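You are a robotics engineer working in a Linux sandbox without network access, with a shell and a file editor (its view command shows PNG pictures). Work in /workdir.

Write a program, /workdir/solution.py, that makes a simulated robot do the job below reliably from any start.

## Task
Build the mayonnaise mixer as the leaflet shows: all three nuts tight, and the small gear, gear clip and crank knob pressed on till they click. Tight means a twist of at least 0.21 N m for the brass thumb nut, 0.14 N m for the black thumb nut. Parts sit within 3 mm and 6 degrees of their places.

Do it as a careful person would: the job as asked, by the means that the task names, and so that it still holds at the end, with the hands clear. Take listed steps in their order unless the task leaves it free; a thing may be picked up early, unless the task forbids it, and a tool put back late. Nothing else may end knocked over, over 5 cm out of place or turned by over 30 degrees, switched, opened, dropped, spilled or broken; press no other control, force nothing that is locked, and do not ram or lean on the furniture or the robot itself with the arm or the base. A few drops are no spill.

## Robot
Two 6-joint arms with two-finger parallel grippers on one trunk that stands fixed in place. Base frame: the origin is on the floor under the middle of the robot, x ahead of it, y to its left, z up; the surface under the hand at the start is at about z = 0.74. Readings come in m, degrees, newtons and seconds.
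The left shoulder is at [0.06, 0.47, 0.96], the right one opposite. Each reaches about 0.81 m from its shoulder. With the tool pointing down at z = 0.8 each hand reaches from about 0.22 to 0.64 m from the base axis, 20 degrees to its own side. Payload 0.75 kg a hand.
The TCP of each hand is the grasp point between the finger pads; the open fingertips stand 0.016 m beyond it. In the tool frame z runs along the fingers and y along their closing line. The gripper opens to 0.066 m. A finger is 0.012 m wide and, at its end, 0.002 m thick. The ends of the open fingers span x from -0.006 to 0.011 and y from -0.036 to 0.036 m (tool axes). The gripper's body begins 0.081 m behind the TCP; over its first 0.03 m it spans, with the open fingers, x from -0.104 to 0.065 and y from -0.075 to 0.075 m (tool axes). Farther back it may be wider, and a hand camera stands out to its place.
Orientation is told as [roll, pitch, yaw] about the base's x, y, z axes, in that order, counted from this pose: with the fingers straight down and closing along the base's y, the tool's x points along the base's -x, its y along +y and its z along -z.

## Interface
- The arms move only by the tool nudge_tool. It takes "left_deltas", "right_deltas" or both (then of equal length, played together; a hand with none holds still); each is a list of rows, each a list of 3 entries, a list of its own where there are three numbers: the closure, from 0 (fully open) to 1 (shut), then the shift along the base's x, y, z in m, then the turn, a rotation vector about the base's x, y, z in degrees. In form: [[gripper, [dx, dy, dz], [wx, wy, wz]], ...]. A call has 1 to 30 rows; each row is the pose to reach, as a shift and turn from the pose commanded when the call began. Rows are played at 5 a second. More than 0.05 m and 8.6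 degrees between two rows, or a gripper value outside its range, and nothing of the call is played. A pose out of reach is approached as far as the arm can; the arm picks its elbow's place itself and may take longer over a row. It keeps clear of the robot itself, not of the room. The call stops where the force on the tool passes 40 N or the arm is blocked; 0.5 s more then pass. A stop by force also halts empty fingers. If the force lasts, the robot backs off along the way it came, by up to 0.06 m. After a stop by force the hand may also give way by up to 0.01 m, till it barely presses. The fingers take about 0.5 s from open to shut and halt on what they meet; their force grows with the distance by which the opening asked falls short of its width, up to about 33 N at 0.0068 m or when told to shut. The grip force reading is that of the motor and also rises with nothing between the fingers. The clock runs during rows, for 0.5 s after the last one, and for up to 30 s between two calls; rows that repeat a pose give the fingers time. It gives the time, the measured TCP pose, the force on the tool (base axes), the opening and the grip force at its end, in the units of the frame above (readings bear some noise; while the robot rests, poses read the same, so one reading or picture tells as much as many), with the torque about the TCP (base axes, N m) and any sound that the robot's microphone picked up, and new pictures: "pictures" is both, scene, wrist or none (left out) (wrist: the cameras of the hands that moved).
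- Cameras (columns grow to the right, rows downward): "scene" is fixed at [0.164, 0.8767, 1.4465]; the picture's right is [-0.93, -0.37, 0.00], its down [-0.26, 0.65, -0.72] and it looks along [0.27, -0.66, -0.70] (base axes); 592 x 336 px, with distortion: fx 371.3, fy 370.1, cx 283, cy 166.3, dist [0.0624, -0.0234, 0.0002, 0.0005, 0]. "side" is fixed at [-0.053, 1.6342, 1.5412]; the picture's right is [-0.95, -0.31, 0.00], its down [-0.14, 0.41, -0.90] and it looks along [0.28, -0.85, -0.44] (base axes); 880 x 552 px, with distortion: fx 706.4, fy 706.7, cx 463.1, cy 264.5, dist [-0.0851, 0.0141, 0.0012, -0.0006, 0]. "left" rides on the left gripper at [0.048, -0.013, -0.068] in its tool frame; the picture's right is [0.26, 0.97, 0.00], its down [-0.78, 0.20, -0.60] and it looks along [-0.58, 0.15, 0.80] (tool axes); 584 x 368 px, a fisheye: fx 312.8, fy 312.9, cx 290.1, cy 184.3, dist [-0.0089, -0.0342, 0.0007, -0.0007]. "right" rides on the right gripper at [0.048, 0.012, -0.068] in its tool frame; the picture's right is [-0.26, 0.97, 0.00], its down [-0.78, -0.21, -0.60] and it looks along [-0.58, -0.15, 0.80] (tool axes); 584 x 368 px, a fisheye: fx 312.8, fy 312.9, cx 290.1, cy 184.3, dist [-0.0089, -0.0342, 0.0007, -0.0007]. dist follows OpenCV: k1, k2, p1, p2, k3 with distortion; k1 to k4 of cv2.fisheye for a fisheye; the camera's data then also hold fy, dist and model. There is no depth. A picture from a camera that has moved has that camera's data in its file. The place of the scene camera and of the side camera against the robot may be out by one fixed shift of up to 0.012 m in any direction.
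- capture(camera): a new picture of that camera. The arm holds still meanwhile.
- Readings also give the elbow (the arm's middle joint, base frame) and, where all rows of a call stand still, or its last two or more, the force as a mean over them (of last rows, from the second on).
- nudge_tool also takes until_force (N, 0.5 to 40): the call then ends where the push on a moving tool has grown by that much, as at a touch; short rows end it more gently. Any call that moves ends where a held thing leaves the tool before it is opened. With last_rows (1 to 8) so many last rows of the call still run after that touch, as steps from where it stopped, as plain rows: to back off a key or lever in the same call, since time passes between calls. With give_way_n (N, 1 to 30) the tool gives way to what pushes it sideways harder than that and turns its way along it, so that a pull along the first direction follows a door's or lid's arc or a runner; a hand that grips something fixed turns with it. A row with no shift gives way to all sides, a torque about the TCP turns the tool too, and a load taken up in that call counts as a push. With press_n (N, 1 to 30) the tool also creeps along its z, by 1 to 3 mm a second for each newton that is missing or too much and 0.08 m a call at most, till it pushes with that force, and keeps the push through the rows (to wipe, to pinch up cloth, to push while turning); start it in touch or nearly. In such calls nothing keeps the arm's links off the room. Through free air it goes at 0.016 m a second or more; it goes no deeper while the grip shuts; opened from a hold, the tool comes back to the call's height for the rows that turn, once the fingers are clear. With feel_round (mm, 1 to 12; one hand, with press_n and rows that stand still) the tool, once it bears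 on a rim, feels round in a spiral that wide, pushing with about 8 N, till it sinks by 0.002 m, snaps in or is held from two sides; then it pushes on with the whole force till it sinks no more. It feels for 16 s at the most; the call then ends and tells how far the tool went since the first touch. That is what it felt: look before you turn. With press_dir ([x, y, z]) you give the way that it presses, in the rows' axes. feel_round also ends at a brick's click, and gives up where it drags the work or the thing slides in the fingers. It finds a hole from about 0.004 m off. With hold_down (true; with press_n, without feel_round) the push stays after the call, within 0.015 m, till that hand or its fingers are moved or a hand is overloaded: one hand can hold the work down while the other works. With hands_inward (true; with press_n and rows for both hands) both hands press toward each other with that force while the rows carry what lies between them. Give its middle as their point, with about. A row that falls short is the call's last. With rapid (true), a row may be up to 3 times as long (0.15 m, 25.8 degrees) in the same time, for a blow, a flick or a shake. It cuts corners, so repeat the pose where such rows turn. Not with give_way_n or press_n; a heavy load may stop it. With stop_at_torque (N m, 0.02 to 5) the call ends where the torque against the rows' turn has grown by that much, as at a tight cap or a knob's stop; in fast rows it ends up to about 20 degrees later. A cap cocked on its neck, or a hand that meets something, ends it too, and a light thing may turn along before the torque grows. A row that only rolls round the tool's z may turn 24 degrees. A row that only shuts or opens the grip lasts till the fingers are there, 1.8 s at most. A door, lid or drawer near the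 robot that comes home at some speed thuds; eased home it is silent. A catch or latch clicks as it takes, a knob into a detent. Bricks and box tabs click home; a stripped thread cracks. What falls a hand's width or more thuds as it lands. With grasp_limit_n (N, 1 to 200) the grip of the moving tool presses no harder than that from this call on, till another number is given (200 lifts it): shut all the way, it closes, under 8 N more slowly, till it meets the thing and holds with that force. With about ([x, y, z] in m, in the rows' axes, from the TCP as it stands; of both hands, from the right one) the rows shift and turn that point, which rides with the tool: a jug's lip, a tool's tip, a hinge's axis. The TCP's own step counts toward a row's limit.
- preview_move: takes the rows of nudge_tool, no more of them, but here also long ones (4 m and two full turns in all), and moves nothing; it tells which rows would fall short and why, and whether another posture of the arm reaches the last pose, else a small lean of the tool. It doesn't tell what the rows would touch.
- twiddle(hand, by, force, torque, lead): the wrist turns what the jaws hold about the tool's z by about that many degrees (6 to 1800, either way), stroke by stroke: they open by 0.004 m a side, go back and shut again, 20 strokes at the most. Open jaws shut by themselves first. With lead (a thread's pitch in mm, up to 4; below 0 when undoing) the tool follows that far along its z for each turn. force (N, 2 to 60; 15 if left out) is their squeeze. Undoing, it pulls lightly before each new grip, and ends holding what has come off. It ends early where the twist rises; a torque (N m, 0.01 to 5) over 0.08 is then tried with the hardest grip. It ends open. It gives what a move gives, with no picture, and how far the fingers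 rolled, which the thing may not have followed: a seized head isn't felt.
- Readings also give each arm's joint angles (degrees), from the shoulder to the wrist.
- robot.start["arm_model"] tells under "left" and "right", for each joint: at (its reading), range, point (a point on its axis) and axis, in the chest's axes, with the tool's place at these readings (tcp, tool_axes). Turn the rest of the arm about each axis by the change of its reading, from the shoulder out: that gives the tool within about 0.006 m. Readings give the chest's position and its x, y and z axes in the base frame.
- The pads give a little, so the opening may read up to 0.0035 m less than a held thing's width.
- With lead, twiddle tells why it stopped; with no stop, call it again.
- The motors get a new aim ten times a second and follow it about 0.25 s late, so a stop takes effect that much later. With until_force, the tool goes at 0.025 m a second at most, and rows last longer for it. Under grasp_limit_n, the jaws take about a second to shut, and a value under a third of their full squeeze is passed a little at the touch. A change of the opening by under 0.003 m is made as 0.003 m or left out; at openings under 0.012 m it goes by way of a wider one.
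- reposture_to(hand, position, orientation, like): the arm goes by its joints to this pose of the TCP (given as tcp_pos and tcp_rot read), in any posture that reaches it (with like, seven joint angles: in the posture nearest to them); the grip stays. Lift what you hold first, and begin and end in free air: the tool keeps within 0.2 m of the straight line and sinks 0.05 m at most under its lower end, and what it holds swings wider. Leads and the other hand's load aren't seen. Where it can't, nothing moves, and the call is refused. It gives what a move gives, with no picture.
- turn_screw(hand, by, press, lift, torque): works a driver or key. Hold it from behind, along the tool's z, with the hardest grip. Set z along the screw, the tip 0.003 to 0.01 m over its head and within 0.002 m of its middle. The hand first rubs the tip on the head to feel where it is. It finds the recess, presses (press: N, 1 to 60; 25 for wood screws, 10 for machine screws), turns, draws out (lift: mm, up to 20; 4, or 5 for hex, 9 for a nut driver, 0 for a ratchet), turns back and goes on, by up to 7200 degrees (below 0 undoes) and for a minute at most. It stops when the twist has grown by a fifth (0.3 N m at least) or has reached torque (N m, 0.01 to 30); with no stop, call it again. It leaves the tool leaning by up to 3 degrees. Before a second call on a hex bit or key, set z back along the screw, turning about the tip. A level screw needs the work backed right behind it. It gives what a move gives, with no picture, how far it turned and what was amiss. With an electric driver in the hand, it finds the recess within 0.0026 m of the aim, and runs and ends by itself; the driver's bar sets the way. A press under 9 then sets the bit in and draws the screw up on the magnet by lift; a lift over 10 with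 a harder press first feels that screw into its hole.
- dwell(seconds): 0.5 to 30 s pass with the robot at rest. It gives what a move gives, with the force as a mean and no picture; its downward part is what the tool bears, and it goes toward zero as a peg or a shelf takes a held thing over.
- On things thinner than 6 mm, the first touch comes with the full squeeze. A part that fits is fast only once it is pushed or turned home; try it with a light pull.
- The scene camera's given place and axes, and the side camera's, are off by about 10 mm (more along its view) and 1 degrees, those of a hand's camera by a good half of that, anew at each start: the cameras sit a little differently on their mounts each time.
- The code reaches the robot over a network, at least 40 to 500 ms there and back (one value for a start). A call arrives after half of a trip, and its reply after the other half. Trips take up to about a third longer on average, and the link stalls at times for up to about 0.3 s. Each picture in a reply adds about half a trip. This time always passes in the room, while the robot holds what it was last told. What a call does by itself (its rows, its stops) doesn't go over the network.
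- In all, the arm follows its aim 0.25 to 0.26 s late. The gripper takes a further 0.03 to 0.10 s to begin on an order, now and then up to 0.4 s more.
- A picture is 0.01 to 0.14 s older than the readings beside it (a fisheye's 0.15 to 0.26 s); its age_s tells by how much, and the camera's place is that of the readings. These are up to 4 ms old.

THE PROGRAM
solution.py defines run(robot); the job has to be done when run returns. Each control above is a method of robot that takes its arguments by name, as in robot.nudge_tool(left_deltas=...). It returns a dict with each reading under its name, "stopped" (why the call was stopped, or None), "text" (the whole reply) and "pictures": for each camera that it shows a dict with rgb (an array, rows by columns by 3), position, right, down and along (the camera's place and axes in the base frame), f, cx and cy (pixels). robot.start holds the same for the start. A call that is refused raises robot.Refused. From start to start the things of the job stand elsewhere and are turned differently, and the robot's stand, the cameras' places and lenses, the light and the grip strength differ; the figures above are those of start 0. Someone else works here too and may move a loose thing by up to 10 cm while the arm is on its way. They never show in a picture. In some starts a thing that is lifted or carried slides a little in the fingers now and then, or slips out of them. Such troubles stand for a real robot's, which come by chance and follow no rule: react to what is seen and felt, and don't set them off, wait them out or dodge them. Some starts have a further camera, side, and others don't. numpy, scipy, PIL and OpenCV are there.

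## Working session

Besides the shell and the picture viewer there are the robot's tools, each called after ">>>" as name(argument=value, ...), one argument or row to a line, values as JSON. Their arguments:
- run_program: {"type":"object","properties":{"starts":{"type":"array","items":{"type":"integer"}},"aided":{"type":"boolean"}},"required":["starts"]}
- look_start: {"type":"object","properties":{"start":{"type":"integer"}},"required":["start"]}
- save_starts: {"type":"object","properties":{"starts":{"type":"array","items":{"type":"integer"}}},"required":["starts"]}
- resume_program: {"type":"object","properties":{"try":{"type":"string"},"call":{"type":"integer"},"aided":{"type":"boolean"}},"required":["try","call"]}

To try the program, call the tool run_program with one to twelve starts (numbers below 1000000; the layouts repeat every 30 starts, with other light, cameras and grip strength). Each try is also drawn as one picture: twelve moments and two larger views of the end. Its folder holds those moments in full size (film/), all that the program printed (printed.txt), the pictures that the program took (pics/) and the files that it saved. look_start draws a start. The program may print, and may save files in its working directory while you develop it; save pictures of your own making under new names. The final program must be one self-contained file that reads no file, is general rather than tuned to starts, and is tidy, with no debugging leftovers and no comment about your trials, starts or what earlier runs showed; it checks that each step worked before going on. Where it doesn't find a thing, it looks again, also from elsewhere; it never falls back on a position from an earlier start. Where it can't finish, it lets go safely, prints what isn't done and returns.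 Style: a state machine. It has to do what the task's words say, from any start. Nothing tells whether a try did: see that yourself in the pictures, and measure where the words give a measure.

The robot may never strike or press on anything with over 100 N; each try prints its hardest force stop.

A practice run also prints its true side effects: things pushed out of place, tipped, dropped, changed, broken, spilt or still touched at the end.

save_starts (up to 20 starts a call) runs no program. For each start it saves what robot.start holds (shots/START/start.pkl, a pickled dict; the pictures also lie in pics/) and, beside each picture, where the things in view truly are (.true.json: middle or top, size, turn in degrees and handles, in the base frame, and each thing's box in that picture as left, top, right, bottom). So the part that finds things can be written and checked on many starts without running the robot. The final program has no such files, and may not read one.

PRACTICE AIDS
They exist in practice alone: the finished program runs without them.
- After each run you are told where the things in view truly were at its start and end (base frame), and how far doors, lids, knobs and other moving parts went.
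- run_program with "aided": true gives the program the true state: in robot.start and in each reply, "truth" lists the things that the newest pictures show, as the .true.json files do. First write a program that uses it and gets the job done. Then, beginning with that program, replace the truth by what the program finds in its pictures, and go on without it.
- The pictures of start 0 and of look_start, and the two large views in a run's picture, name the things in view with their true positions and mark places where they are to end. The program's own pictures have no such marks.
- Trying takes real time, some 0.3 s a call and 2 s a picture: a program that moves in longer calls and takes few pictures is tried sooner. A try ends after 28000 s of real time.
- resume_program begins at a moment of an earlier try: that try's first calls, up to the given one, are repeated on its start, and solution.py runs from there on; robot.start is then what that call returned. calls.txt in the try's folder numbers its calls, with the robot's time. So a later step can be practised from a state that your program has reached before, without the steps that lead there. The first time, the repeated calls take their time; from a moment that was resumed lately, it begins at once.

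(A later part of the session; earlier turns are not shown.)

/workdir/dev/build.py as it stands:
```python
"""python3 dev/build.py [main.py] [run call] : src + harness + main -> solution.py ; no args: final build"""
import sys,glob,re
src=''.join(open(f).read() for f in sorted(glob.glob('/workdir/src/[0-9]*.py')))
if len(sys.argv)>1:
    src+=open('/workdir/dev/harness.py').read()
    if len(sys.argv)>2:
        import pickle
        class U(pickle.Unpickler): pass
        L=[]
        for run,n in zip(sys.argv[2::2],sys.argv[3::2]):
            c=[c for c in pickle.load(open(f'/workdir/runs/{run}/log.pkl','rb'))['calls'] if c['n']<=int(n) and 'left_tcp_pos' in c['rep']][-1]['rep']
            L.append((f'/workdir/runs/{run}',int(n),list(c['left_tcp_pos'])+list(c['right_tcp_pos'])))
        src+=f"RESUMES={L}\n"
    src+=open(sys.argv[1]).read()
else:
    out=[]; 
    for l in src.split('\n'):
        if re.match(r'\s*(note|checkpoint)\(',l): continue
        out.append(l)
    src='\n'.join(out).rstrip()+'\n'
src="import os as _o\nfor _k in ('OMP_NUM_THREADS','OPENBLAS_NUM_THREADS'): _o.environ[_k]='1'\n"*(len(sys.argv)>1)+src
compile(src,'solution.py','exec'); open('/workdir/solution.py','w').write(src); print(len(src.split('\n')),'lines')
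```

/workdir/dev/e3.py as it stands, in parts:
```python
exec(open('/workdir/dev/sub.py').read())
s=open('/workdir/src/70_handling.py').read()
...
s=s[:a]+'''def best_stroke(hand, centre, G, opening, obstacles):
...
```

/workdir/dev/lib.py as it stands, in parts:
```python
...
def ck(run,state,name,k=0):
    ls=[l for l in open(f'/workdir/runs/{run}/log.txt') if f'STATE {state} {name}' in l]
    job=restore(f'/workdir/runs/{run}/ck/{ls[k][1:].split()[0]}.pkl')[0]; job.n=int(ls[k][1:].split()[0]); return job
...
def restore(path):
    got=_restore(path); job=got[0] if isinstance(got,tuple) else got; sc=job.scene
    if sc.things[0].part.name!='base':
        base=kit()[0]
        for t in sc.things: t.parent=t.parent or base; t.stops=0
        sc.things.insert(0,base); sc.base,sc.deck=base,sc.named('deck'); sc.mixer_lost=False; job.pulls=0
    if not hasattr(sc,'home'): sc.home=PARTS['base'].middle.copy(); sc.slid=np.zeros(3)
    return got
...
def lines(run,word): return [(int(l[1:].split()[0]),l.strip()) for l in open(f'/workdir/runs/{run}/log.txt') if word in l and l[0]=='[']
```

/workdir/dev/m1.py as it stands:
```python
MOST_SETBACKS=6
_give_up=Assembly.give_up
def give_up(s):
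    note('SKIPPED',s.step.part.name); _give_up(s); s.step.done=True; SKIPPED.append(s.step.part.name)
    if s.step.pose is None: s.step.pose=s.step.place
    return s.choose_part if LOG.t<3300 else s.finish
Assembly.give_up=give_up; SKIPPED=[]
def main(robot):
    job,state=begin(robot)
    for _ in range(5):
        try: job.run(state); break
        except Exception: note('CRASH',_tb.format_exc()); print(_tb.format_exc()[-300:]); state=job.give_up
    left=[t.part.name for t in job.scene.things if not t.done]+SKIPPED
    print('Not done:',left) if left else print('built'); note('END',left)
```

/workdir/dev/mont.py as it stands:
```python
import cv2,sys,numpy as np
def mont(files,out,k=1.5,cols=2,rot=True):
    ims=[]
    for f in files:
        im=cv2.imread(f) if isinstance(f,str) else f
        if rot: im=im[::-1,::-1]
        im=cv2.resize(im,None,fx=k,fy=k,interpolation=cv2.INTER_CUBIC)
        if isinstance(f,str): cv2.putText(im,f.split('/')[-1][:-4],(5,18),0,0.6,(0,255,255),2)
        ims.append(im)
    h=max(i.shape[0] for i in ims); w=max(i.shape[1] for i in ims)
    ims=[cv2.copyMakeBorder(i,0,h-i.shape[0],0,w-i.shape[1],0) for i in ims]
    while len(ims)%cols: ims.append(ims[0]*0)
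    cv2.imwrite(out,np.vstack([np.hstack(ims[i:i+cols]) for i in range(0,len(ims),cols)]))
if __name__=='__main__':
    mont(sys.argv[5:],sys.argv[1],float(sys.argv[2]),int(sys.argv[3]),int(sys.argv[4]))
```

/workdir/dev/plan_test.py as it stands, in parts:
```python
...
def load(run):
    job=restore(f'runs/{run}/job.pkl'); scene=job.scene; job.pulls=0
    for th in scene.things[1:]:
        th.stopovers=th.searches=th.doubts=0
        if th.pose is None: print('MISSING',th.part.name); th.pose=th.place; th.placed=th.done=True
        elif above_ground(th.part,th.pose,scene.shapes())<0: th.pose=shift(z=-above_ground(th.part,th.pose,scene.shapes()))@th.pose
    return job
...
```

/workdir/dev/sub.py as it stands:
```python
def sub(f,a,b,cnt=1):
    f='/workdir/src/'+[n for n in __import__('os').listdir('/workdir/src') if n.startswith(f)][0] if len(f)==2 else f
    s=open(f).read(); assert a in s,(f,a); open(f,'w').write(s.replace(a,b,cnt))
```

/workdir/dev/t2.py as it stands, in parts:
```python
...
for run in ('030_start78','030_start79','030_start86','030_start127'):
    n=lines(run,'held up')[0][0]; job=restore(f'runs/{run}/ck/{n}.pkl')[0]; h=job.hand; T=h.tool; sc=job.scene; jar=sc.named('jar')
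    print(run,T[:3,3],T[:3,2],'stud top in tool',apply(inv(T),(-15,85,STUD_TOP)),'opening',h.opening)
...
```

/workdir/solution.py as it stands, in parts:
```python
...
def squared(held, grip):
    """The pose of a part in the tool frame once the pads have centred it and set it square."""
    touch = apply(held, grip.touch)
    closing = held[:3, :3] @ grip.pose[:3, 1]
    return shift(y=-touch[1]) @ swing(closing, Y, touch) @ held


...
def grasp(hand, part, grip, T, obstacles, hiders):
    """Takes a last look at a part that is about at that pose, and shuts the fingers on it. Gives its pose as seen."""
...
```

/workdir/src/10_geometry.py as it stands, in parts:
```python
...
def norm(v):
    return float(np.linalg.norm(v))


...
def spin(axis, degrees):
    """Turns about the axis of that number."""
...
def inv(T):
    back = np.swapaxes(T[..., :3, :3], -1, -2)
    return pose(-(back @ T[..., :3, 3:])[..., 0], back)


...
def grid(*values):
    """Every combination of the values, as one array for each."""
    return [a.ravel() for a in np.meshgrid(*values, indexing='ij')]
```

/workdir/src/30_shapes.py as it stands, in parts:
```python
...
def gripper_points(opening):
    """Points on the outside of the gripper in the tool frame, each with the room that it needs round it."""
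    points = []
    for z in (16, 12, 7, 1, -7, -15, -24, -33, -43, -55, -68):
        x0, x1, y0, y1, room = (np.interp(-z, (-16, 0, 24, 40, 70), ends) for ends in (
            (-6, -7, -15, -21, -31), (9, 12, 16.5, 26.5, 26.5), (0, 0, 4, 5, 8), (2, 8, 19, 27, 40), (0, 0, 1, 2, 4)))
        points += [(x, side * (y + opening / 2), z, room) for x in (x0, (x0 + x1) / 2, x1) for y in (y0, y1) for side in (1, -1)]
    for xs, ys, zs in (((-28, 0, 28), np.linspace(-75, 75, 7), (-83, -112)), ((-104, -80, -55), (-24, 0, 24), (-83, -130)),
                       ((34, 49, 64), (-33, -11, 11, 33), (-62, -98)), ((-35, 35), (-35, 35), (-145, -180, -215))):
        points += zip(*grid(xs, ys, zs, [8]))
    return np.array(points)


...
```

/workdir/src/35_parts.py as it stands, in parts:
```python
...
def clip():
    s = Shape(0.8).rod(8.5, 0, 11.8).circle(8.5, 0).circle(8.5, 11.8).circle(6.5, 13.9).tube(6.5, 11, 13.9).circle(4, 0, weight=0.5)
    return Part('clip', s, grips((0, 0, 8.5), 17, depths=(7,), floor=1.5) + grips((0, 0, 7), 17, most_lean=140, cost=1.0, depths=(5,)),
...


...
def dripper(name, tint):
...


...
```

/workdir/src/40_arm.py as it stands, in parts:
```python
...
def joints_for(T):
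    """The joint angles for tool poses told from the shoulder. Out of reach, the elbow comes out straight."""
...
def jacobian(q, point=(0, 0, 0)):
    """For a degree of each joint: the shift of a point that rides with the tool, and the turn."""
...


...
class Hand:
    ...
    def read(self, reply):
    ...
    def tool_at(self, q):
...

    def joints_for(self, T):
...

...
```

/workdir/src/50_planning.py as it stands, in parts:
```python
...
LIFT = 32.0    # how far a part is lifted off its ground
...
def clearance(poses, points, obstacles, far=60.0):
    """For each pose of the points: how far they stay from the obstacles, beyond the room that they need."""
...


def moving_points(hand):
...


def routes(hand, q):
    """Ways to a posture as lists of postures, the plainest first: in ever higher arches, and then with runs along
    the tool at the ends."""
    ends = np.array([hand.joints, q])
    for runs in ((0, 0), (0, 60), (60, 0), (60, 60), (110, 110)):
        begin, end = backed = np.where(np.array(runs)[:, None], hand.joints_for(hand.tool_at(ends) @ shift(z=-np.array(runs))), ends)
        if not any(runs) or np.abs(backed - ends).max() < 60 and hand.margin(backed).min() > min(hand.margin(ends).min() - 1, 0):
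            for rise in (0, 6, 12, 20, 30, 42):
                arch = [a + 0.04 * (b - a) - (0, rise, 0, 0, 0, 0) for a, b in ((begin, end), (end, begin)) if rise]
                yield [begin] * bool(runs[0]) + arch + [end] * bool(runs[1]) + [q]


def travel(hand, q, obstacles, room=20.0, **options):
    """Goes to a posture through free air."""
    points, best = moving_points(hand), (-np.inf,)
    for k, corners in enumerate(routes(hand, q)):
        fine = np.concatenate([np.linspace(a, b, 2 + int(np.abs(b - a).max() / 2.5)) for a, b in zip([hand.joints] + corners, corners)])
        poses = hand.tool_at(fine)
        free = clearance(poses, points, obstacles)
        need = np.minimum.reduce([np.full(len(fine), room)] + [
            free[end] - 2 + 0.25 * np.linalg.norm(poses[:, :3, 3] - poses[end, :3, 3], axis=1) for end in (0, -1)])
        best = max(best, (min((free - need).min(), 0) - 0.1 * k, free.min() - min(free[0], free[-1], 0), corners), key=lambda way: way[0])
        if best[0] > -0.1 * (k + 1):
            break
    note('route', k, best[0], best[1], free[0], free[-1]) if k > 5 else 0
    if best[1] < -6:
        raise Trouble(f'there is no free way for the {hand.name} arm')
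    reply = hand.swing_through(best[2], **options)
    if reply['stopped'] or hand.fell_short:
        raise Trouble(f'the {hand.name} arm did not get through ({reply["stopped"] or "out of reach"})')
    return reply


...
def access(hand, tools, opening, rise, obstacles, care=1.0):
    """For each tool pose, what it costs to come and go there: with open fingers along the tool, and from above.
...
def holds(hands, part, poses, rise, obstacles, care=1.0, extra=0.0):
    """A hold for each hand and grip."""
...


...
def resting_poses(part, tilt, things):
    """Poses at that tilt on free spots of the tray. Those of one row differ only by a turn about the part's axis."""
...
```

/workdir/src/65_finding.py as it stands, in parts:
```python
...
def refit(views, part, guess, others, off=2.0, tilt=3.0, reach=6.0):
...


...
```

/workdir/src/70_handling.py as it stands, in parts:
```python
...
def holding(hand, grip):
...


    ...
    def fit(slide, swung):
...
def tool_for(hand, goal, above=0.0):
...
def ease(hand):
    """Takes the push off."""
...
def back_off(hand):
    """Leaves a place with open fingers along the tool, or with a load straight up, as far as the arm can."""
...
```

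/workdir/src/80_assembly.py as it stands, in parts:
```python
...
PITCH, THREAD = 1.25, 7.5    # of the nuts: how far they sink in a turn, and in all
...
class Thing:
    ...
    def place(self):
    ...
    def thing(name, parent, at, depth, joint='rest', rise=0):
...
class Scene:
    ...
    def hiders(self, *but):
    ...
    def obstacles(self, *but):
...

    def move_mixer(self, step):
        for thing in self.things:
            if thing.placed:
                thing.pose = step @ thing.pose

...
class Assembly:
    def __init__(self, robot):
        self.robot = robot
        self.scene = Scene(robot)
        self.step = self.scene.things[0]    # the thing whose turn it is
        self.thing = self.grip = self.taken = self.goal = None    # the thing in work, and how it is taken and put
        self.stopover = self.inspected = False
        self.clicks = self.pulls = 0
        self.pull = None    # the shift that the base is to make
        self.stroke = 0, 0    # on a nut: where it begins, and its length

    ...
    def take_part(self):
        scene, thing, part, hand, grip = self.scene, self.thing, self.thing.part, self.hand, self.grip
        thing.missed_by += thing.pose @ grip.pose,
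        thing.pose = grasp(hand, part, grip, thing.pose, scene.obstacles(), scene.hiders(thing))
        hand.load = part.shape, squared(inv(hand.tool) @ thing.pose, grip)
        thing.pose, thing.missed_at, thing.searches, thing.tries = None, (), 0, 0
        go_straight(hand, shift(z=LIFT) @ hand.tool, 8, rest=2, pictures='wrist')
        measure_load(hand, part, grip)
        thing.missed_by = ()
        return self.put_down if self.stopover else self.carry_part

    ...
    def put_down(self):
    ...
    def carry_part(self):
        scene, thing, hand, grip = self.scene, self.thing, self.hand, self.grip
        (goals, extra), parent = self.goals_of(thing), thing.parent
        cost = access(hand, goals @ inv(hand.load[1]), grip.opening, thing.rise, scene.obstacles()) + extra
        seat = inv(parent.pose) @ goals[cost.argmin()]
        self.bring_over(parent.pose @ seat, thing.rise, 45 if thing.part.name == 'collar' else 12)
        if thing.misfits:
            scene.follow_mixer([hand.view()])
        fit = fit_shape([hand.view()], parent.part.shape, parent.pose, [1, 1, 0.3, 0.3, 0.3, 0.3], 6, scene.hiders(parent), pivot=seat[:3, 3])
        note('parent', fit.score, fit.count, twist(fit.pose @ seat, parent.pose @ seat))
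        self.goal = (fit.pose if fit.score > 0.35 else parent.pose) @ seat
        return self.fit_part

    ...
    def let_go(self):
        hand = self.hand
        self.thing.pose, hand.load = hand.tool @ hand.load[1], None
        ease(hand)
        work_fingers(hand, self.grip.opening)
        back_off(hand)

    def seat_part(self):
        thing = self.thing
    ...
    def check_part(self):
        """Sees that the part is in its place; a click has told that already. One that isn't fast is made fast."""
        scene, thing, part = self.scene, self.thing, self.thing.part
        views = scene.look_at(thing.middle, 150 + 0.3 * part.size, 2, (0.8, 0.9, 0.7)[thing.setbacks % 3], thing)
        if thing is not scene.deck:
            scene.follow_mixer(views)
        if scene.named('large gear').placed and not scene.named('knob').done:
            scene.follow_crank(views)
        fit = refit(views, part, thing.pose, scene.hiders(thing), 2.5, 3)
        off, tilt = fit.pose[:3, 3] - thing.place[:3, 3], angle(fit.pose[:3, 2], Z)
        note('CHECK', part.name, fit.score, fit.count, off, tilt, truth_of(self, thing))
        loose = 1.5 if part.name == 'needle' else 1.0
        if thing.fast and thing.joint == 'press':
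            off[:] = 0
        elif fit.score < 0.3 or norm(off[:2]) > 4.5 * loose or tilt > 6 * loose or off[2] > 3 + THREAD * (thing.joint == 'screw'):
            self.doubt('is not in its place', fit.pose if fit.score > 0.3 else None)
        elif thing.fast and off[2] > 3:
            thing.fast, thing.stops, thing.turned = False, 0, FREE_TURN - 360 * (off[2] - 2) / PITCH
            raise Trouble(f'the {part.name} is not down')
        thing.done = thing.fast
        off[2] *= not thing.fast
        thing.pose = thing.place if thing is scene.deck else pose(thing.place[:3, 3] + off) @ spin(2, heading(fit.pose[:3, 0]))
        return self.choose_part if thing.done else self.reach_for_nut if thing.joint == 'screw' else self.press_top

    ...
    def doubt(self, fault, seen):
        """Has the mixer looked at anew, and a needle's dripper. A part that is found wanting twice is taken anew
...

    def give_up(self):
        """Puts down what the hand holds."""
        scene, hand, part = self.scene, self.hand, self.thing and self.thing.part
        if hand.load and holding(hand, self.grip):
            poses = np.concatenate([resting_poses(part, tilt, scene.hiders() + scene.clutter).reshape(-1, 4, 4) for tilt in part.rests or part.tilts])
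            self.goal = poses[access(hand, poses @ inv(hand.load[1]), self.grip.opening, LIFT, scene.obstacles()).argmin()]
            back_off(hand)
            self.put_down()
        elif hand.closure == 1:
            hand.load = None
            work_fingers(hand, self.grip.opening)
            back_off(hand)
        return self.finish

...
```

```bash
cd /workdir && export OMP_NUM_THREADS=1 OPENBLAS_NUM_THREADS=1 && cat dev/slips.py; python3 dev/slips.py 030; python3 dev/slips.py 026; python3 dev/slips.py 024;  python3 dev/slips.py 021
```

```text
exec(open('/workdir/dev/lib.py').read())
import re
for f in sorted(glob.glob('runs/0*_start*/log.pkl')):
    run=f.split('/')[1]; st=int(run.split('start')[1])
    if int(run[:3])<int(sys.argv[1]): continue
    log=loadlog(run); O=true_origin(st); lines=open(f'runs/{run}/log.txt').read().split('\n'); calls=log['calls']
    states=[(int(l[1:].split()[0]),l.split('STATE ')[1]) for l in lines if 'STATE ' in l]
    for i,c in enumerate(calls):
        r=c['rep']
        if 'left the' in str(r.get('stopped')):
            hand='left' if 'left_deltas' in c['kw'] else 'right'; st_=[s for n,s in states if n<c['n']][-1]; name=st_.split(' ',1)[1]
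            after=[t for d in calls[i+1:i+8] for t in d['rep'].get('truth',[]) if t['name']==TRUE.get(name,name)][-2:]
            print(run,c['n'],st_,'tcp',(np.array(r[hand+'_tcp_pos'])*1000-O).round(),'->',{(tuple((np.array(t['centre'])*1000-O).round().tolist()),t['tilt']) for t in after},r.get('heard',''))
030_start106 402 carry_part large gear tcp [ -67. -159.  236.] -> {((-70.0, -151.0, 11.0), 0)} thud
030_start111 96 put_down collar tcp [-33. 248.  51.] -> {((20.0, 235.0, 7.0), 0)} 
030_start111 111 take_part collar tcp [-30. 243.  51.] -> {((17.0, 233.0, 7.0), 0)} 
030_start111 127 take_part collar tcp [ 42. 186.  51.] -> {((16.0, 231.0, 7.0), 0)} 
030_start111 231 carry_part brass nut tcp [-67. -33. 237.] -> set() thud, thud, thud, thud
030_start127 867 carry_part needle tcp [-54. 275. 160.] -> {((-40.0, 60.0, 147.0), 4), ((-47.0, 343.0, 6.0), 83)} 
026_start68 117 carry_part beater tcp [-144.  140.  198.] -> {((-132.0, 167.0, 61.0), 7)} 
026_start68 134 carry_part beater tcp [-141.  139.  200.] -> {((-135.0, 168.0, 62.0), 10)} 
026_start68 150 carry_part beater tcp [-143.  141.  201.] -> {((-142.0, 173.0, 62.0), 12)} 
026_start68 363 carry_part brass nut tcp [-68. -72. 210.] -> {((-66.0, -154.0, 7.0), 180), ((-173.0, -365.0, 7.0), 0)} thud
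030_start106 402 carry_part large gear tcp [ -67. -159.  236.] -> {((-70.0, -151.0, 11.0), 0)} thud
030_start111 96 put_down collar tcp [-33. 248.  51.] -> {((20.0, 235.0, 7.0), 0)} 
030_start111 111 take_part collar tcp [-30. 243.  51.] -> {((17.0, 233.0, 7.0), 0)} 
030_start111 127 take_part collar tcp [ 42. 186.  51.] -> {((16.0, 231.0, 7.0), 0)} 
030_start111 231 carry_part brass nut tcp [-67. -33. 237.] -> set() thud, thud, thud, thud
030_start127 867 carry_part needle tcp [-54. 275. 160.] -> {((-40.0, 60.0, 147.0), 4), ((-47.0, 343.0, 6.0), 83)} 
024_start54 440 carry_part middle gear tcp [ 73. -50. 199.] -> {((76.0, -68.0, 23.0), 0)} thud
024_start58 94 take_part collar tcp [139. 352.  51.] -> {((94.0, 339.0, 7.0), 0)} 
024_start59 51 take_part jar tcp [ 40. 156.  92.] -> {((54.0, 194.0, 37.0), 0)} 
024_start62 134 take_part brass nut tcp [-158.  -96.   61.] -> {((-166.0, -384.0, 7.0), 0), ((-170.0, -94.0, 7.0), 0)} 
024_start62 166 carry_part brass nut tcp [ -27. -270.  144.] -> {((-78.0, -306.0, 14.0), 149), ((-170.0, -94.0, 7.0), 0)} 
024_start67 273 turn_nut brass nut tcp [-19.  82. 150.] -> {((-13.0, 84.0, 125.0), 0), ((-147.0, -412.0, -2.0), 24)} 
026_start68 117 carry_part beater tcp [-144.  140.  198.] -> {((-132.0, 167.0, 61.0), 7)} 
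026_start68 134 carry_part beater tcp [-141.  139.  200.] -> {((-135.0, 168.0, 62.0), 10)} 
026_start68 150 carry_part beater tcp [-143.  141.  201.] -> {((-142.0, 173.0, 62.0), 12)} 
026_start68 363 carry_part brass nut tcp [-68. -72. 210.] -> {((-66.0, -154.0, 7.0), 180), ((-173.0, -365.0, 7.0), 0)} thud
030_start106 402 carry_part large gear tcp [ -67. -159.  236.] -> {((-70.0, -151.0, 11.0), 0)} thud
030_start111 96 put_down collar tcp [-33. 248.  51.] -> {((20.0, 235.0, 7.0), 0)} 
030_start111 111 take_part collar tcp [-30. 243.  51.] -> {((17.0, 233.0, 7.0), 0)} 
030_start111 127 take_part collar tcp [ 42. 186.  51.] -> {((16.0, 231.0, 7.0), 0)} 
030_start111 231 carry_part brass nut tcp [-67. -33. 237.] -> set() thud, thud, thud, thud
030_start127 867 carry_part needle tcp [-54. 275. 160.] -> {((-40.0, 60.0, 147.0), 4), ((-47.0, 343.0, 6.0), 83)} 
021_start55 841 turn_nut black nut tcp [ 92.  -2. 167.] -> {((96.0, 0.0, 148.0), 0)} 
021_start55 965 turn_nut black nut tcp [ 94.  -5. 170.] -> {((96.0, 0.0, 148.0), 0)} 
021_start56 302 turn_nut brass nut tcp [  -2. -104.  135.] -> {((-15.0, 86.0, 125.0), 0), ((-15.0, -84.0, 125.0), 0)} 
021_start56 328 turn_nut brass nut tcp [-24. -64. 135.] -> {((-15.0, 85.0, 125.0), 0), ((-15.0, -85.0, 125.0), 0)} 
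021_start57 90 carry_part collar tcp [-45.  -6. 165.] -> {((162.0, 256.0, 2.0), 9)} 
024_start54 440 carry_part middle gear tcp [ 73. -50. 199.] -> {((76.0, -68.0, 23.0), 0)} thud
024_start58 94 take_part collar tcp [139. 352.  51.] -> {((94.0, 339.0, 7.0), 0)} 
024_start59 51 take_part jar tcp [ 40. 156.  92.] -> {((54.0, 194.0, 37.0), 0)} 
024_start62 134 take_part brass nut tcp [-158.  -96.   61.] -> {((-166.0, -384.0, 7.0), 0), ((-170.0, -94.0, 7.0), 0)} 
024_start62 166 carry_part brass nut tcp [ -27. -270.  144.] -> {((-78.0, -306.0, 14.0), 149), ((-170.0, -94.0, 7.0), 0)} 
024_start67 273 turn_nut brass nut tcp [-19.  82. 150.] -> {((-13.0, 84.0, 125.0), 0), ((-147.0, -412.0, -2.0), 24)} 
026_start68 117 carry_part beater tcp [-144.  140.  198.] -> {((-132.0, 167.0, 61.0), 7)} 
026_start68 134 carry_part beater tcp [-141.  139.  200.] -> {((-135.0, 168.0, 62.0), 10)} 
026_start68 150 carry_part beater tcp [-143.  141.  201.] -> {((-142.0, 173.0, 62.0), 12)} 
026_start68 363 carry_part brass nut tcp [-68. -72. 210.] -> {((-66.0, -154.0, 7.0), 180), ((-173.0, -365.0, 7.0), 0)} thud
030_start106 402 carry_part large gear tcp [ -67. -159.  236.] -> {((-70.0, -151.0, 11.0), 0)} thud
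030_start111 96 put_down collar tcp [-33. 248.  51.] -> {((20.0, 235.0, 7.0), 0)} 
030_start111 111 take_part collar tcp [-30. 243.  51.] -> {((17.0, 233.0, 7.0), 0)} 
030_start111 127 take_part collar tcp [ 42. 186.  51.] -> {((16.0, 231.0, 7.0), 0)} 
030_start111 231 carry_part brass nut tcp [-67. -33. 237.] -> set() thud, thud, thud, thud
030_start127 867 carry_part needle tcp [-54. 275. 160.] -> {((-40.0, 60.0, 147.0), 4), ((-47.0, 343.0, 6.0), 83)} 
```

```bash
cd /workdir && export OMP_NUM_THREADS=1 OPENBLAS_NUM_THREADS=1 && cat > /tmp/e1.py <<'EOF'
exec(open('/workdir/dev/sub.py').read())
sub('50','''    """Ways to a posture as lists of postures, the plainest first: in ever higher arches, and then with runs along
    the tool at the ends."""''','''    """Ways to a posture as lists of postures, the plainest first: at ever higher levels, and then with runs along
    the tool at the ends."""''')
sub('50','''            for rise in (0, 6, 12, 20, 30, 42):
                arch = [a + 0.04 * (b - a) - (0, rise, 0, 0, 0, 0) for a, b in ((begin, end), (end, begin)) if rise]
                yield [begin] * bool(runs[0]) + arch + [end] * bool(runs[1]) + [q]
''','''            heights, levers = hand.tool_at(backed)[:, 2, 3], np.maximum([-jacobian(a)[2, 1] for a in backed], 4)
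            for level in heights.min() + np.array([0, 40, 80, 120, 170, 240, 330, 600]):
                rises = np.clip((level - heights) / levers, 0, 42)
                arch = [a + 0.04 * (b - a) - (0, rise, 0, 0, 0, 0) for a, b, rise in zip(backed, backed[::-1], rises) if rise]
                yield [begin] * bool(runs[0]) + arch + [end] * bool(runs[1]) + [q]
''')
sub('50','if k > 5 else 0','if k > 7 else 0')
sub('30','''    for xs, ys, zs in (((-28, 0, 28), np.linspace(-75, 75, 7), (-83, -112)), ((-104, -80, -55), (-24, 0, 24), (-83, -130)),
                       ((34, 49, 64), (-33, -11, 11, 33), (-62, -98)), ((-35, 35), (-35, 35), (-145, -180, -215))):
        points += zip(*grid(xs, ys, zs, [8]))
''','''    for x0, x1, y, front, back in ((-28, 28, 75, -83, -112), (-104, -42, 24, -83, -130), (34, 64, 33, -62, -98)):
        for z, spacing, room in ((front, 14, 9), (back, 26, 8)):
            points += zip(*grid(*(np.linspace(a, b, 1 + round((b - a) / spacing)) for a, b in ((x0, x1), (-y, y))), [z], [room]))
    points += zip(*grid((-35, 35), (-35, 35), (-145, -180, -215), [8]))
''')
sub('80','''    def move_mixer(self, step):''','''    def in_place(self, thing, views):
        """The fit of a thing that has been put in its place. A needle may lean any way in its dripper."""
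        leans = thing.place @ spin(2, np.arange(0, 360, 60)) @ spin(1, 3.5) if thing.part.name == 'needle' else ()
        return max((refit(views, thing.part, T, self.hiders(thing), 2.5, 3) for T in (thing.pose, *leans)), key=lambda fit: fit.score)

    def move_mixer(self, step):''')
sub('80','''        fit = refit(views, part, thing.pose, scene.hiders(thing), 2.5, 3)
        off, tilt''','''        fit = scene.in_place(thing, views)
        off, tilt''')
sub('80','''        loose = 1.5 if part.name == 'needle' else 1.0
''','''        least, aside, lean = (0.38, 6.5, 9) if part.name == 'needle' else (0.3, 4.5, 6)
''')
sub('80','''        elif fit.score < 0.3 or norm(off[:2]) > 4.5 * loose or tilt > 6 * loose or off[2] > 3 + THREAD * (thing.joint == 'screw'):
            self.doubt('is not in its place', fit.pose if fit.score > 0.3 else None)''','''        elif fit.score < least or norm(off[:2]) > aside or tilt > lean or off[2] > 3 + THREAD * (thing.joint == 'screw'):
            self.doubt('is not in its place', fit.pose if fit.score > least else None)''')
sub('80','''        seat = inv(parent.pose) @ goals[cost.argmin()]
''','''        unlike_plan = np.linalg.norm(goals[:, :3, 0] - self.goal[:3, 0], axis=1)
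        seat = inv(parent.pose) @ goals[cost.argmin() if np.isfinite(cost.min()) else unlike_plan.argmin()]
''')
sub('80','''        self.stopover = self.inspected = False
''','''        self.stopover = self.inspected = False
        self.mishaps = 0    # since the part in the hand was taken
''')
sub('80','''        thing.missed_by = ()
        return self.put_down''','''        thing.missed_by, self.mishaps = (), 0
        return self.put_down''')
sub('80','''            ease(hand)
            back_off(hand)
            return self.put_down if self.stopover else self.carry_part
''','''            ease(hand)
            back_off(hand)
            self.mishaps += 1
            return self.change_hold if self.mishaps % 3 == 0 else self.put_down if self.stopover else self.carry_part
''')
sub('80','''    def give_up(self):
        """Puts down what the hand holds."""
        scene, hand, part = self.scene, self.hand, self.thing and self.thing.part
        if hand.load and holding(hand, self.grip):
            poses = np.concatenate([resting_poses(part, tilt, scene.hiders() + scene.clutter).reshape(-1, 4, 4) for tilt in part.rests or part.tilts])
            self.goal = poses[access(hand, poses @ inv(hand.load[1]), self.grip.opening, LIFT, scene.obstacles()).argmin()]
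            back_off(hand)
            self.put_down()
        elif hand.closure == 1:
''','''    def change_hold(self):
        """Has the part put down on a free spot to be taken anew, if the hand can get to one."""
        scene, hand, part = self.scene, self.hand, self.thing.part
        poses = np.concatenate([resting_poses(part, tilt, scene.hiders() + scene.clutter).reshape(-1, 4, 4) for tilt in part.rests])
        costs = access(hand, poses @ inv(hand.load[1]), self.grip.opening, LIFT, scene.obstacles()) if len(poses) else [np.inf]
        if np.isfinite(min(costs)):
            self.goal, self.stopover = poses[np.argmin(costs)], True
        return self.put_down if self.stopover else self.carry_part

    def give_up(self):
        """Puts down what the hand holds."""
        hand = self.hand
        if hand.load and holding(hand, self.grip):
            back_off(hand)
            self.change_hold()
            self.put_down()
        elif hand.closure == 1:
''')
EOF
python3 /tmp/e1.py && cat > dev/t4.py <<'EOF'
exec(open('/workdir/dev/lib.py').read())
VERBOSE=False
new_routes=routes
src=open('/workdir/old/src_g/50_planning.py').read(); exec(src[src.index('def routes'):src.index('def travel')]); old_routes=routes
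print(len(gripper_points(30)))
def fake(self,corners,**k):
    global RES
    fine=np.concatenate([np.linspace(a,b,12) for a,b in zip([self.joints]+corners,corners)]); poses=self.tool_at(fine)
    free=clearance(poses,moving_points(self),OBS)
    RES=(poses[:,2,3].max(),poses[:,2,3].mean(),poses[-1,2,3],np.sort(free)[0],len(corners)); return {'stopped':None}
Hand.swing_through=fake; Hand.fell_short=False
rows=[]
for run in sys.argv[1:]:
    for n,l in lines(run,'STATE carry_part'):
        job=restore(f'runs/{run}/ck/{n}.pkl')[0]; hand=job.hand
        if not hand.load: continue
        OBS=job.scene.obstacles(); q=hand.joints_for(tool_for(hand,job.goal,job.thing.rise+12)); out=[]
        for routes in (old_routes,new_routes):
            try: travel(hand,q,OBS); out+=RES
            except Trouble as e: out+=[0]*5; print('TROUBLE',run,n,routes is new_routes)
        rows.append(out)
        if len(sys.argv)<3: print(job.thing.part.name,np.round(out))
rows=np.array(rows); print(rows.mean(0).round(1)); print(np.percentile(rows,90,axis=0).round(1));print(rows.min(0).round(1))
EOF
python3 dev/t4.py 030_start106; python3 dev/t4.py $(ls runs | grep ^030)
```

```text
280
jar [229. 176. 108.  20.   3. 215. 175. 108.  21.   3.]
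beater [268. 198. 146.   9.   3. 241. 199. 146.   9.   3.]
collar [193. 131. 139.  24.   3. 232. 182. 139.  24.   3.]
deck [277. 177. 167.  23.   3. 186. 155. 167.  23.   3.]
brass nut [295. 169. 174.  25.   3. 240. 186. 174.  25.   3.]
brass nut [219. 139. 171.  25.   3. 171. 102. 171.  22.   2.]
small gear [243. 154. 188.  20.   3. 188. 132. 188.  20.   2.]
middle gear [236. 153. 179.  22.   3. 179. 127. 179.  22.   2.]
clip [302. 200. 180.  14.   3. 180. 147. 180.  14.   2.]
large gear [624. 371. 203.  19.   3. 319. 245. 203.  18.   3.]
large gear [327. 187. 202.  14.   4. 232. 170. 202.  14.   4.]
black nut [325. 207. 197.  16.   3. 197. 155. 197.  16.   2.]
knob [342. 232. 210.  12.   3. 259. 216. 210.  12.   3.]
oil dripper [241. 165. 188.  20.   3. 215. 180. 188.  20.   3.]
lemon dripper [459. 245. 190.  17.   3. 558. 302. 190.  17.   3.]
needle [297. 196. 245.  19.   3. 254. 197. 245.  19.   2.]
needle [335. 187. 239.  15.   3. 288. 229. 239.  15.   3.]
[306.7 193.3 183.9  18.6   3.1 244.3 182.4 183.9  18.4   2.7]
[389.  237.1 221.7  24.6   3.  300.5 235.6 221.7  23.7   3. ]
[193.3 131.3 108.5   9.4   3.  170.5 102.3 108.5   9.4   2. ]
280
[296.2 192.1 185.2  19.2   3.  245.2 190.8 185.2  18.9   2.7]
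[363.8 241.5 242.3  25.4   3.  315.1 246.1 242.3  25.2   3. ]
[193.3 124.5 108.5 -13.1   1.  170.5  99.4 108.5 -13.1   1. ]
```

```bash
cd /workdir && export OMP_NUM_THREADS=1 OPENBLAS_NUM_THREADS=1 && R=($(ls -d runs/*/job.pkl | cut -d/ -f2)); echo ${#R[@]}; H=$((${#R[@]}/2)); (timeout 560 python3 dev/plan_test.py ${R[@]:0:$H} > /tmp/p1.txt 2>&1 & timeout 560 python3 dev/plan_test.py ${R[@]:$H} > /tmp/p2.txt 2>&1; wait); cat /tmp/p1.txt /tmp/p2.txt | sed 's/brassn/bn/g; s/smallg/sg/g; s/middle/mg/g; s/largeg/lg/g; s/blackn/kn/g; s/oildri/od/g; s/lemond/ld/g; s/needle/ne/g; s/collar/co/g; s/beater/be/g'
```

```text
40
Traceback (most recent call last):
  File "/workdir/dev/plan_test.py", line 37, in <module>
    t0=time.time(); s,worst=play(load(run))
                            ~~~~^^^^^^^^^^^
  File "/workdir/dev/plan_test.py", line 29, in play
    else: state=state()
                ~~~~~^^
  File "/workdir/src/80_assembly.py", line 346, in choose_part
    return self.finish if self.inspected else self.inspect
                          ^^^^^^^^^^^^^^
AttributeError: 'Assembly' object has no attribute 'inspected'. Did you mean: 'inspect'?
Traceback (most recent call last):
  File "/workdir/dev/plan_test.py", line 37, in <module>
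    t0=time.time(); s,worst=play(load(run))
                            ~~~~^^^^^^^^^^^
  File "/workdir/dev/plan_test.py", line 29, in play
    else: state=state()
                ~~~~~^^
  File "/workdir/src/80_assembly.py", line 346, in choose_part
    return self.finish if self.inspected else self.inspect
                          ^^^^^^^^^^^^^^
AttributeError: 'Assembly' object has no attribute 'inspected'. Did you mean: 'inspect'?
```

```bash
cd /workdir && export OMP_NUM_THREADS=1 OPENBLAS_NUM_THREADS=1 && sed -i 's/job.pulls=0$/job.pulls=0; job.inspected=True/' dev/plan_test.py && R=($(ls -d runs/*/job.pkl | cut -d/ -f2)); echo ${#R[@]}; H=$((${#R[@]}/2)); (timeout 560 python3 dev/plan_test.py ${R[@]:0:$H} > /tmp/p1.txt 2>&1 & timeout 560 python3 dev/plan_test.py ${R[@]:$H} > /tmp/p2.txt 2>&1; wait); cat /tmp/p1.txt /tmp/p2.txt | sed 's/brassn/bn/g; s/smallg/sg/g; s/middle/mg/g; s/largeg/lg/g; s/blackn/kn/g; s/oildri/od/g; s/lemond/ld/g; s/needle/ne/g; s/collar/co/g; s/beater/be/g' | grep -E "FAIL|MISS|Error|^[0-9]" | awk '{ if ($0 ~ /FAIL|MISS|Error/) print; else {n++; s=gsub(/>\(/,">("); t+=s; printf "%s:%s:%s ", $1, $3, s} } END {print "\n", n, t}'
```

```text
40
36:jar:l-36:0 37:jar:l-28:1 38:jar:l-10:0 39:jar:r-28:2 40:jar:l-36:0 41:jar:l-20:1 42:jar:l-36:1 43:jar:l-36:0 44:jar:l-20:3 45:jar:l-28:0 46:jar:l-10:1 47:jar:l-20:0 48:jar:l-28:0 49:jar:l-28:0 52:jar:l-36:1 53:jar:l-36:1 55:jar:l-28:1 56:jar:l-36:1 57:jar:l-20:1 50:jar:r-28:0 51:jar:r-28:5 54:jar:l-36:0 58:jar:r-28:0 59:jar:l-36:0 60:jar:l-10:1 61:jar:l-36:0 62:jar:l-36:0 63:jar:l-28:1 67:jar:l-28:1 85:jar:l-20:1 87:jar:l-28:1 84:jar:l-36:0 91:jar:l-36:0 97:jar:l-28:1 64:jar:l-36:0 65:jar:l-36:0 66:jar:l-36:0 69:jar:r-28:2 70:jar:l-36:0 71:jar:l-20:0 
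 40 27
```

View /workdir/runs/030_start114/film.png

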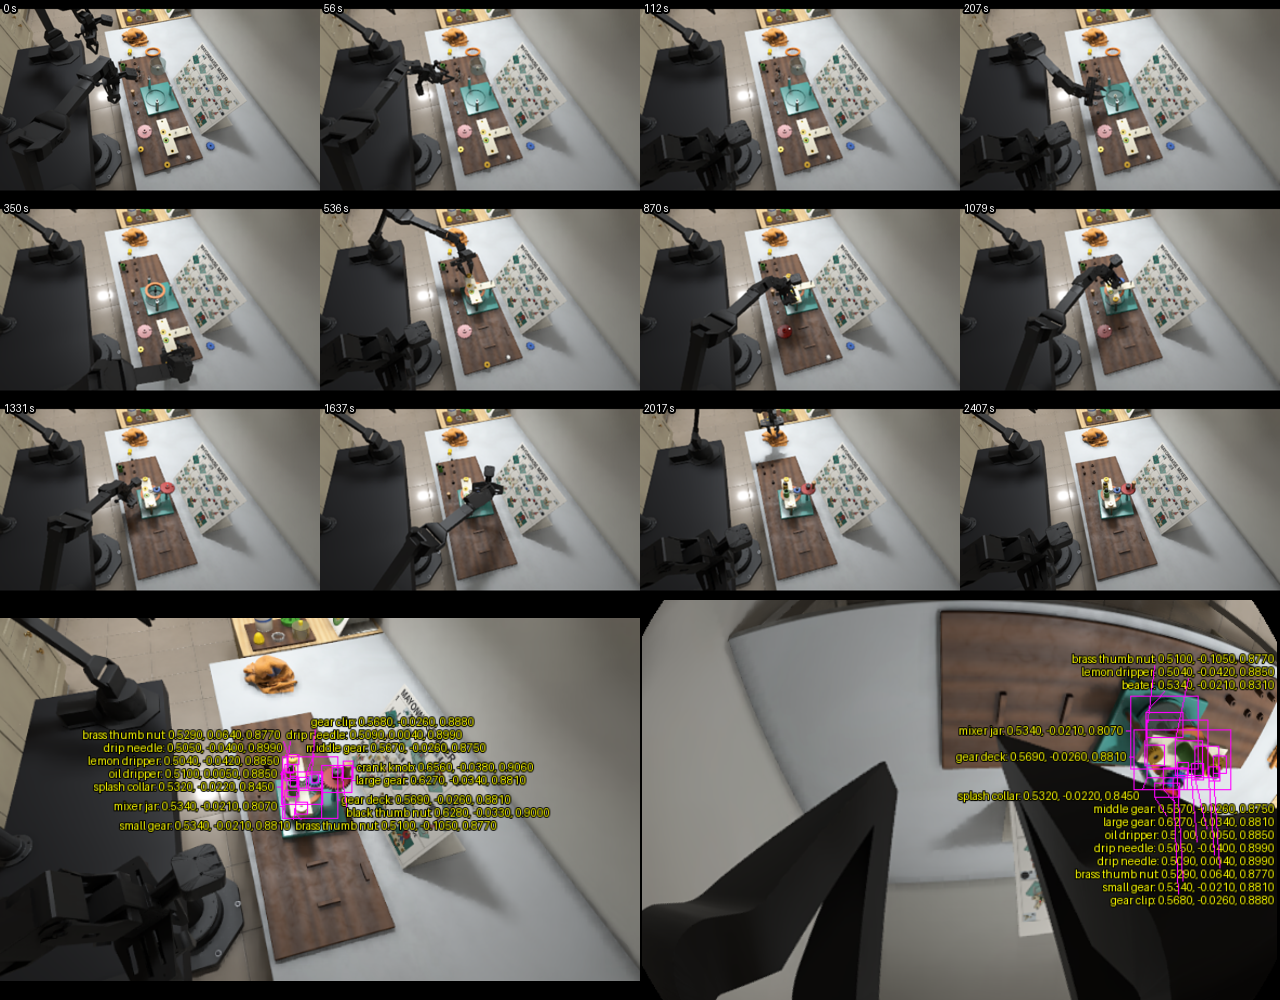

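```bash
cd /workdir && export OMP_NUM_THREADS=1 OPENBLAS_NUM_THREADS=1 && cp -r src old/src_h && python3 dev/build.py dev/m1.py && python3 -m pyflakes solution.py 2>&1 | head
python3 - <<'EOF'
exec(open('/workdir/dev/lib.py').read())
VERBOSE=False
for st,name in (('carry_part','jar'),('carry_part','deck'),('carry_part','needle'),('carry_part','large gear'),('carry_part','beater'),('carry_part','collar'),('carry_part','middle gear')):
    job=ck('030_start106',st,name); job.mishaps=0; t=time.time(); s=job.change_hold(); print(name,s.__name__,job.goal[:3,3].round(),round(time.time()-t,1))
EOF
```

```text
2516 lines
python3.13: No module named pyflakes
jar put_down [ 61. 208.   0.] 0.1
deck carry_part [  0.   0. 108.] 0.0
needle carry_part [-27.  18. 117.] 0.0
large gear put_down [  73. -332.    0.] 0.0
beater put_down [ 73. 172.   0.] 0.0
collar put_down [ 61. 220.   0.] 0.0
middle gear carry_part [ 31.  -1. 118.] 0.0
```

```bash
cd /workdir && export OMP_NUM_THREADS=1 OPENBLAS_NUM_THREADS=1 && grep -n "taken" src/80_assembly.py; cat > /tmp/e1.py <<'EOF'
exec(open('/workdir/dev/sub.py').read())
sub('80','''        thing.pose = grasp(hand, part, grip, thing.pose, scene.obstacles(), scene.hiders(thing))
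        hand.load = part.shape, squared(inv(hand.tool) @ thing.pose, grip)
''','''        self.taken = grasp(hand, part, grip, thing.pose, scene.obstacles(), scene.hiders(thing))
        hand.load = part.shape, squared(inv(hand.tool) @ self.taken, grip)
''')
sub('80','''        """Puts down what the hand holds."""
        hand = self.hand
        if hand.load and holding(hand, self.grip):
            back_off(hand)
            self.change_hold()
''','''        """Puts down what the hand holds: on a free spot, or else where it was taken."""
        hand = self.hand
        if hand.load and holding(hand, self.grip):
            back_off(hand)
            self.goal = self.taken
            self.change_hold()
''')
sub('80',"# the thing in work, and how it is taken and put","# the thing in work, its grip, and where it comes from and goes to")
EOF
python3 /tmp/e1.py && rm -r old/src_h && cp -r src old/src_h && python3 dev/build.py dev/m1.py && python3 -c "import ast;ast.parse(open('solution.py').read())"
```

```text
32:    tries: int = 0    # how often it was to be taken from where it is
150:    def find(self, charts, things, taken=()):
152:        is clear of the shapes that are taken. A weak fit has to wait for a second search, among fewer spots."""
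163:                note('claim', part.name, score, apply(T, part.middle), bool(thing)) if score > least and not overlaps(part, T, [*taken, *self.shapes()]) else 0
164:                if thing and score > least and not overlaps(part, T, [*taken, *self.shapes()]):
290:        self.thing = self.grip = self.taken = self.goal = None    # the thing in work, and how it is taken and put
292:        self.mishaps = 0    # since the part in the hand was taken
696:        """Has the mixer looked at anew, and a needle's dripper. A part that is found wanting twice is taken anew
731:        """Has the part put down on a free spot to be taken anew, if the hand can get to one."""
2517 lines
```

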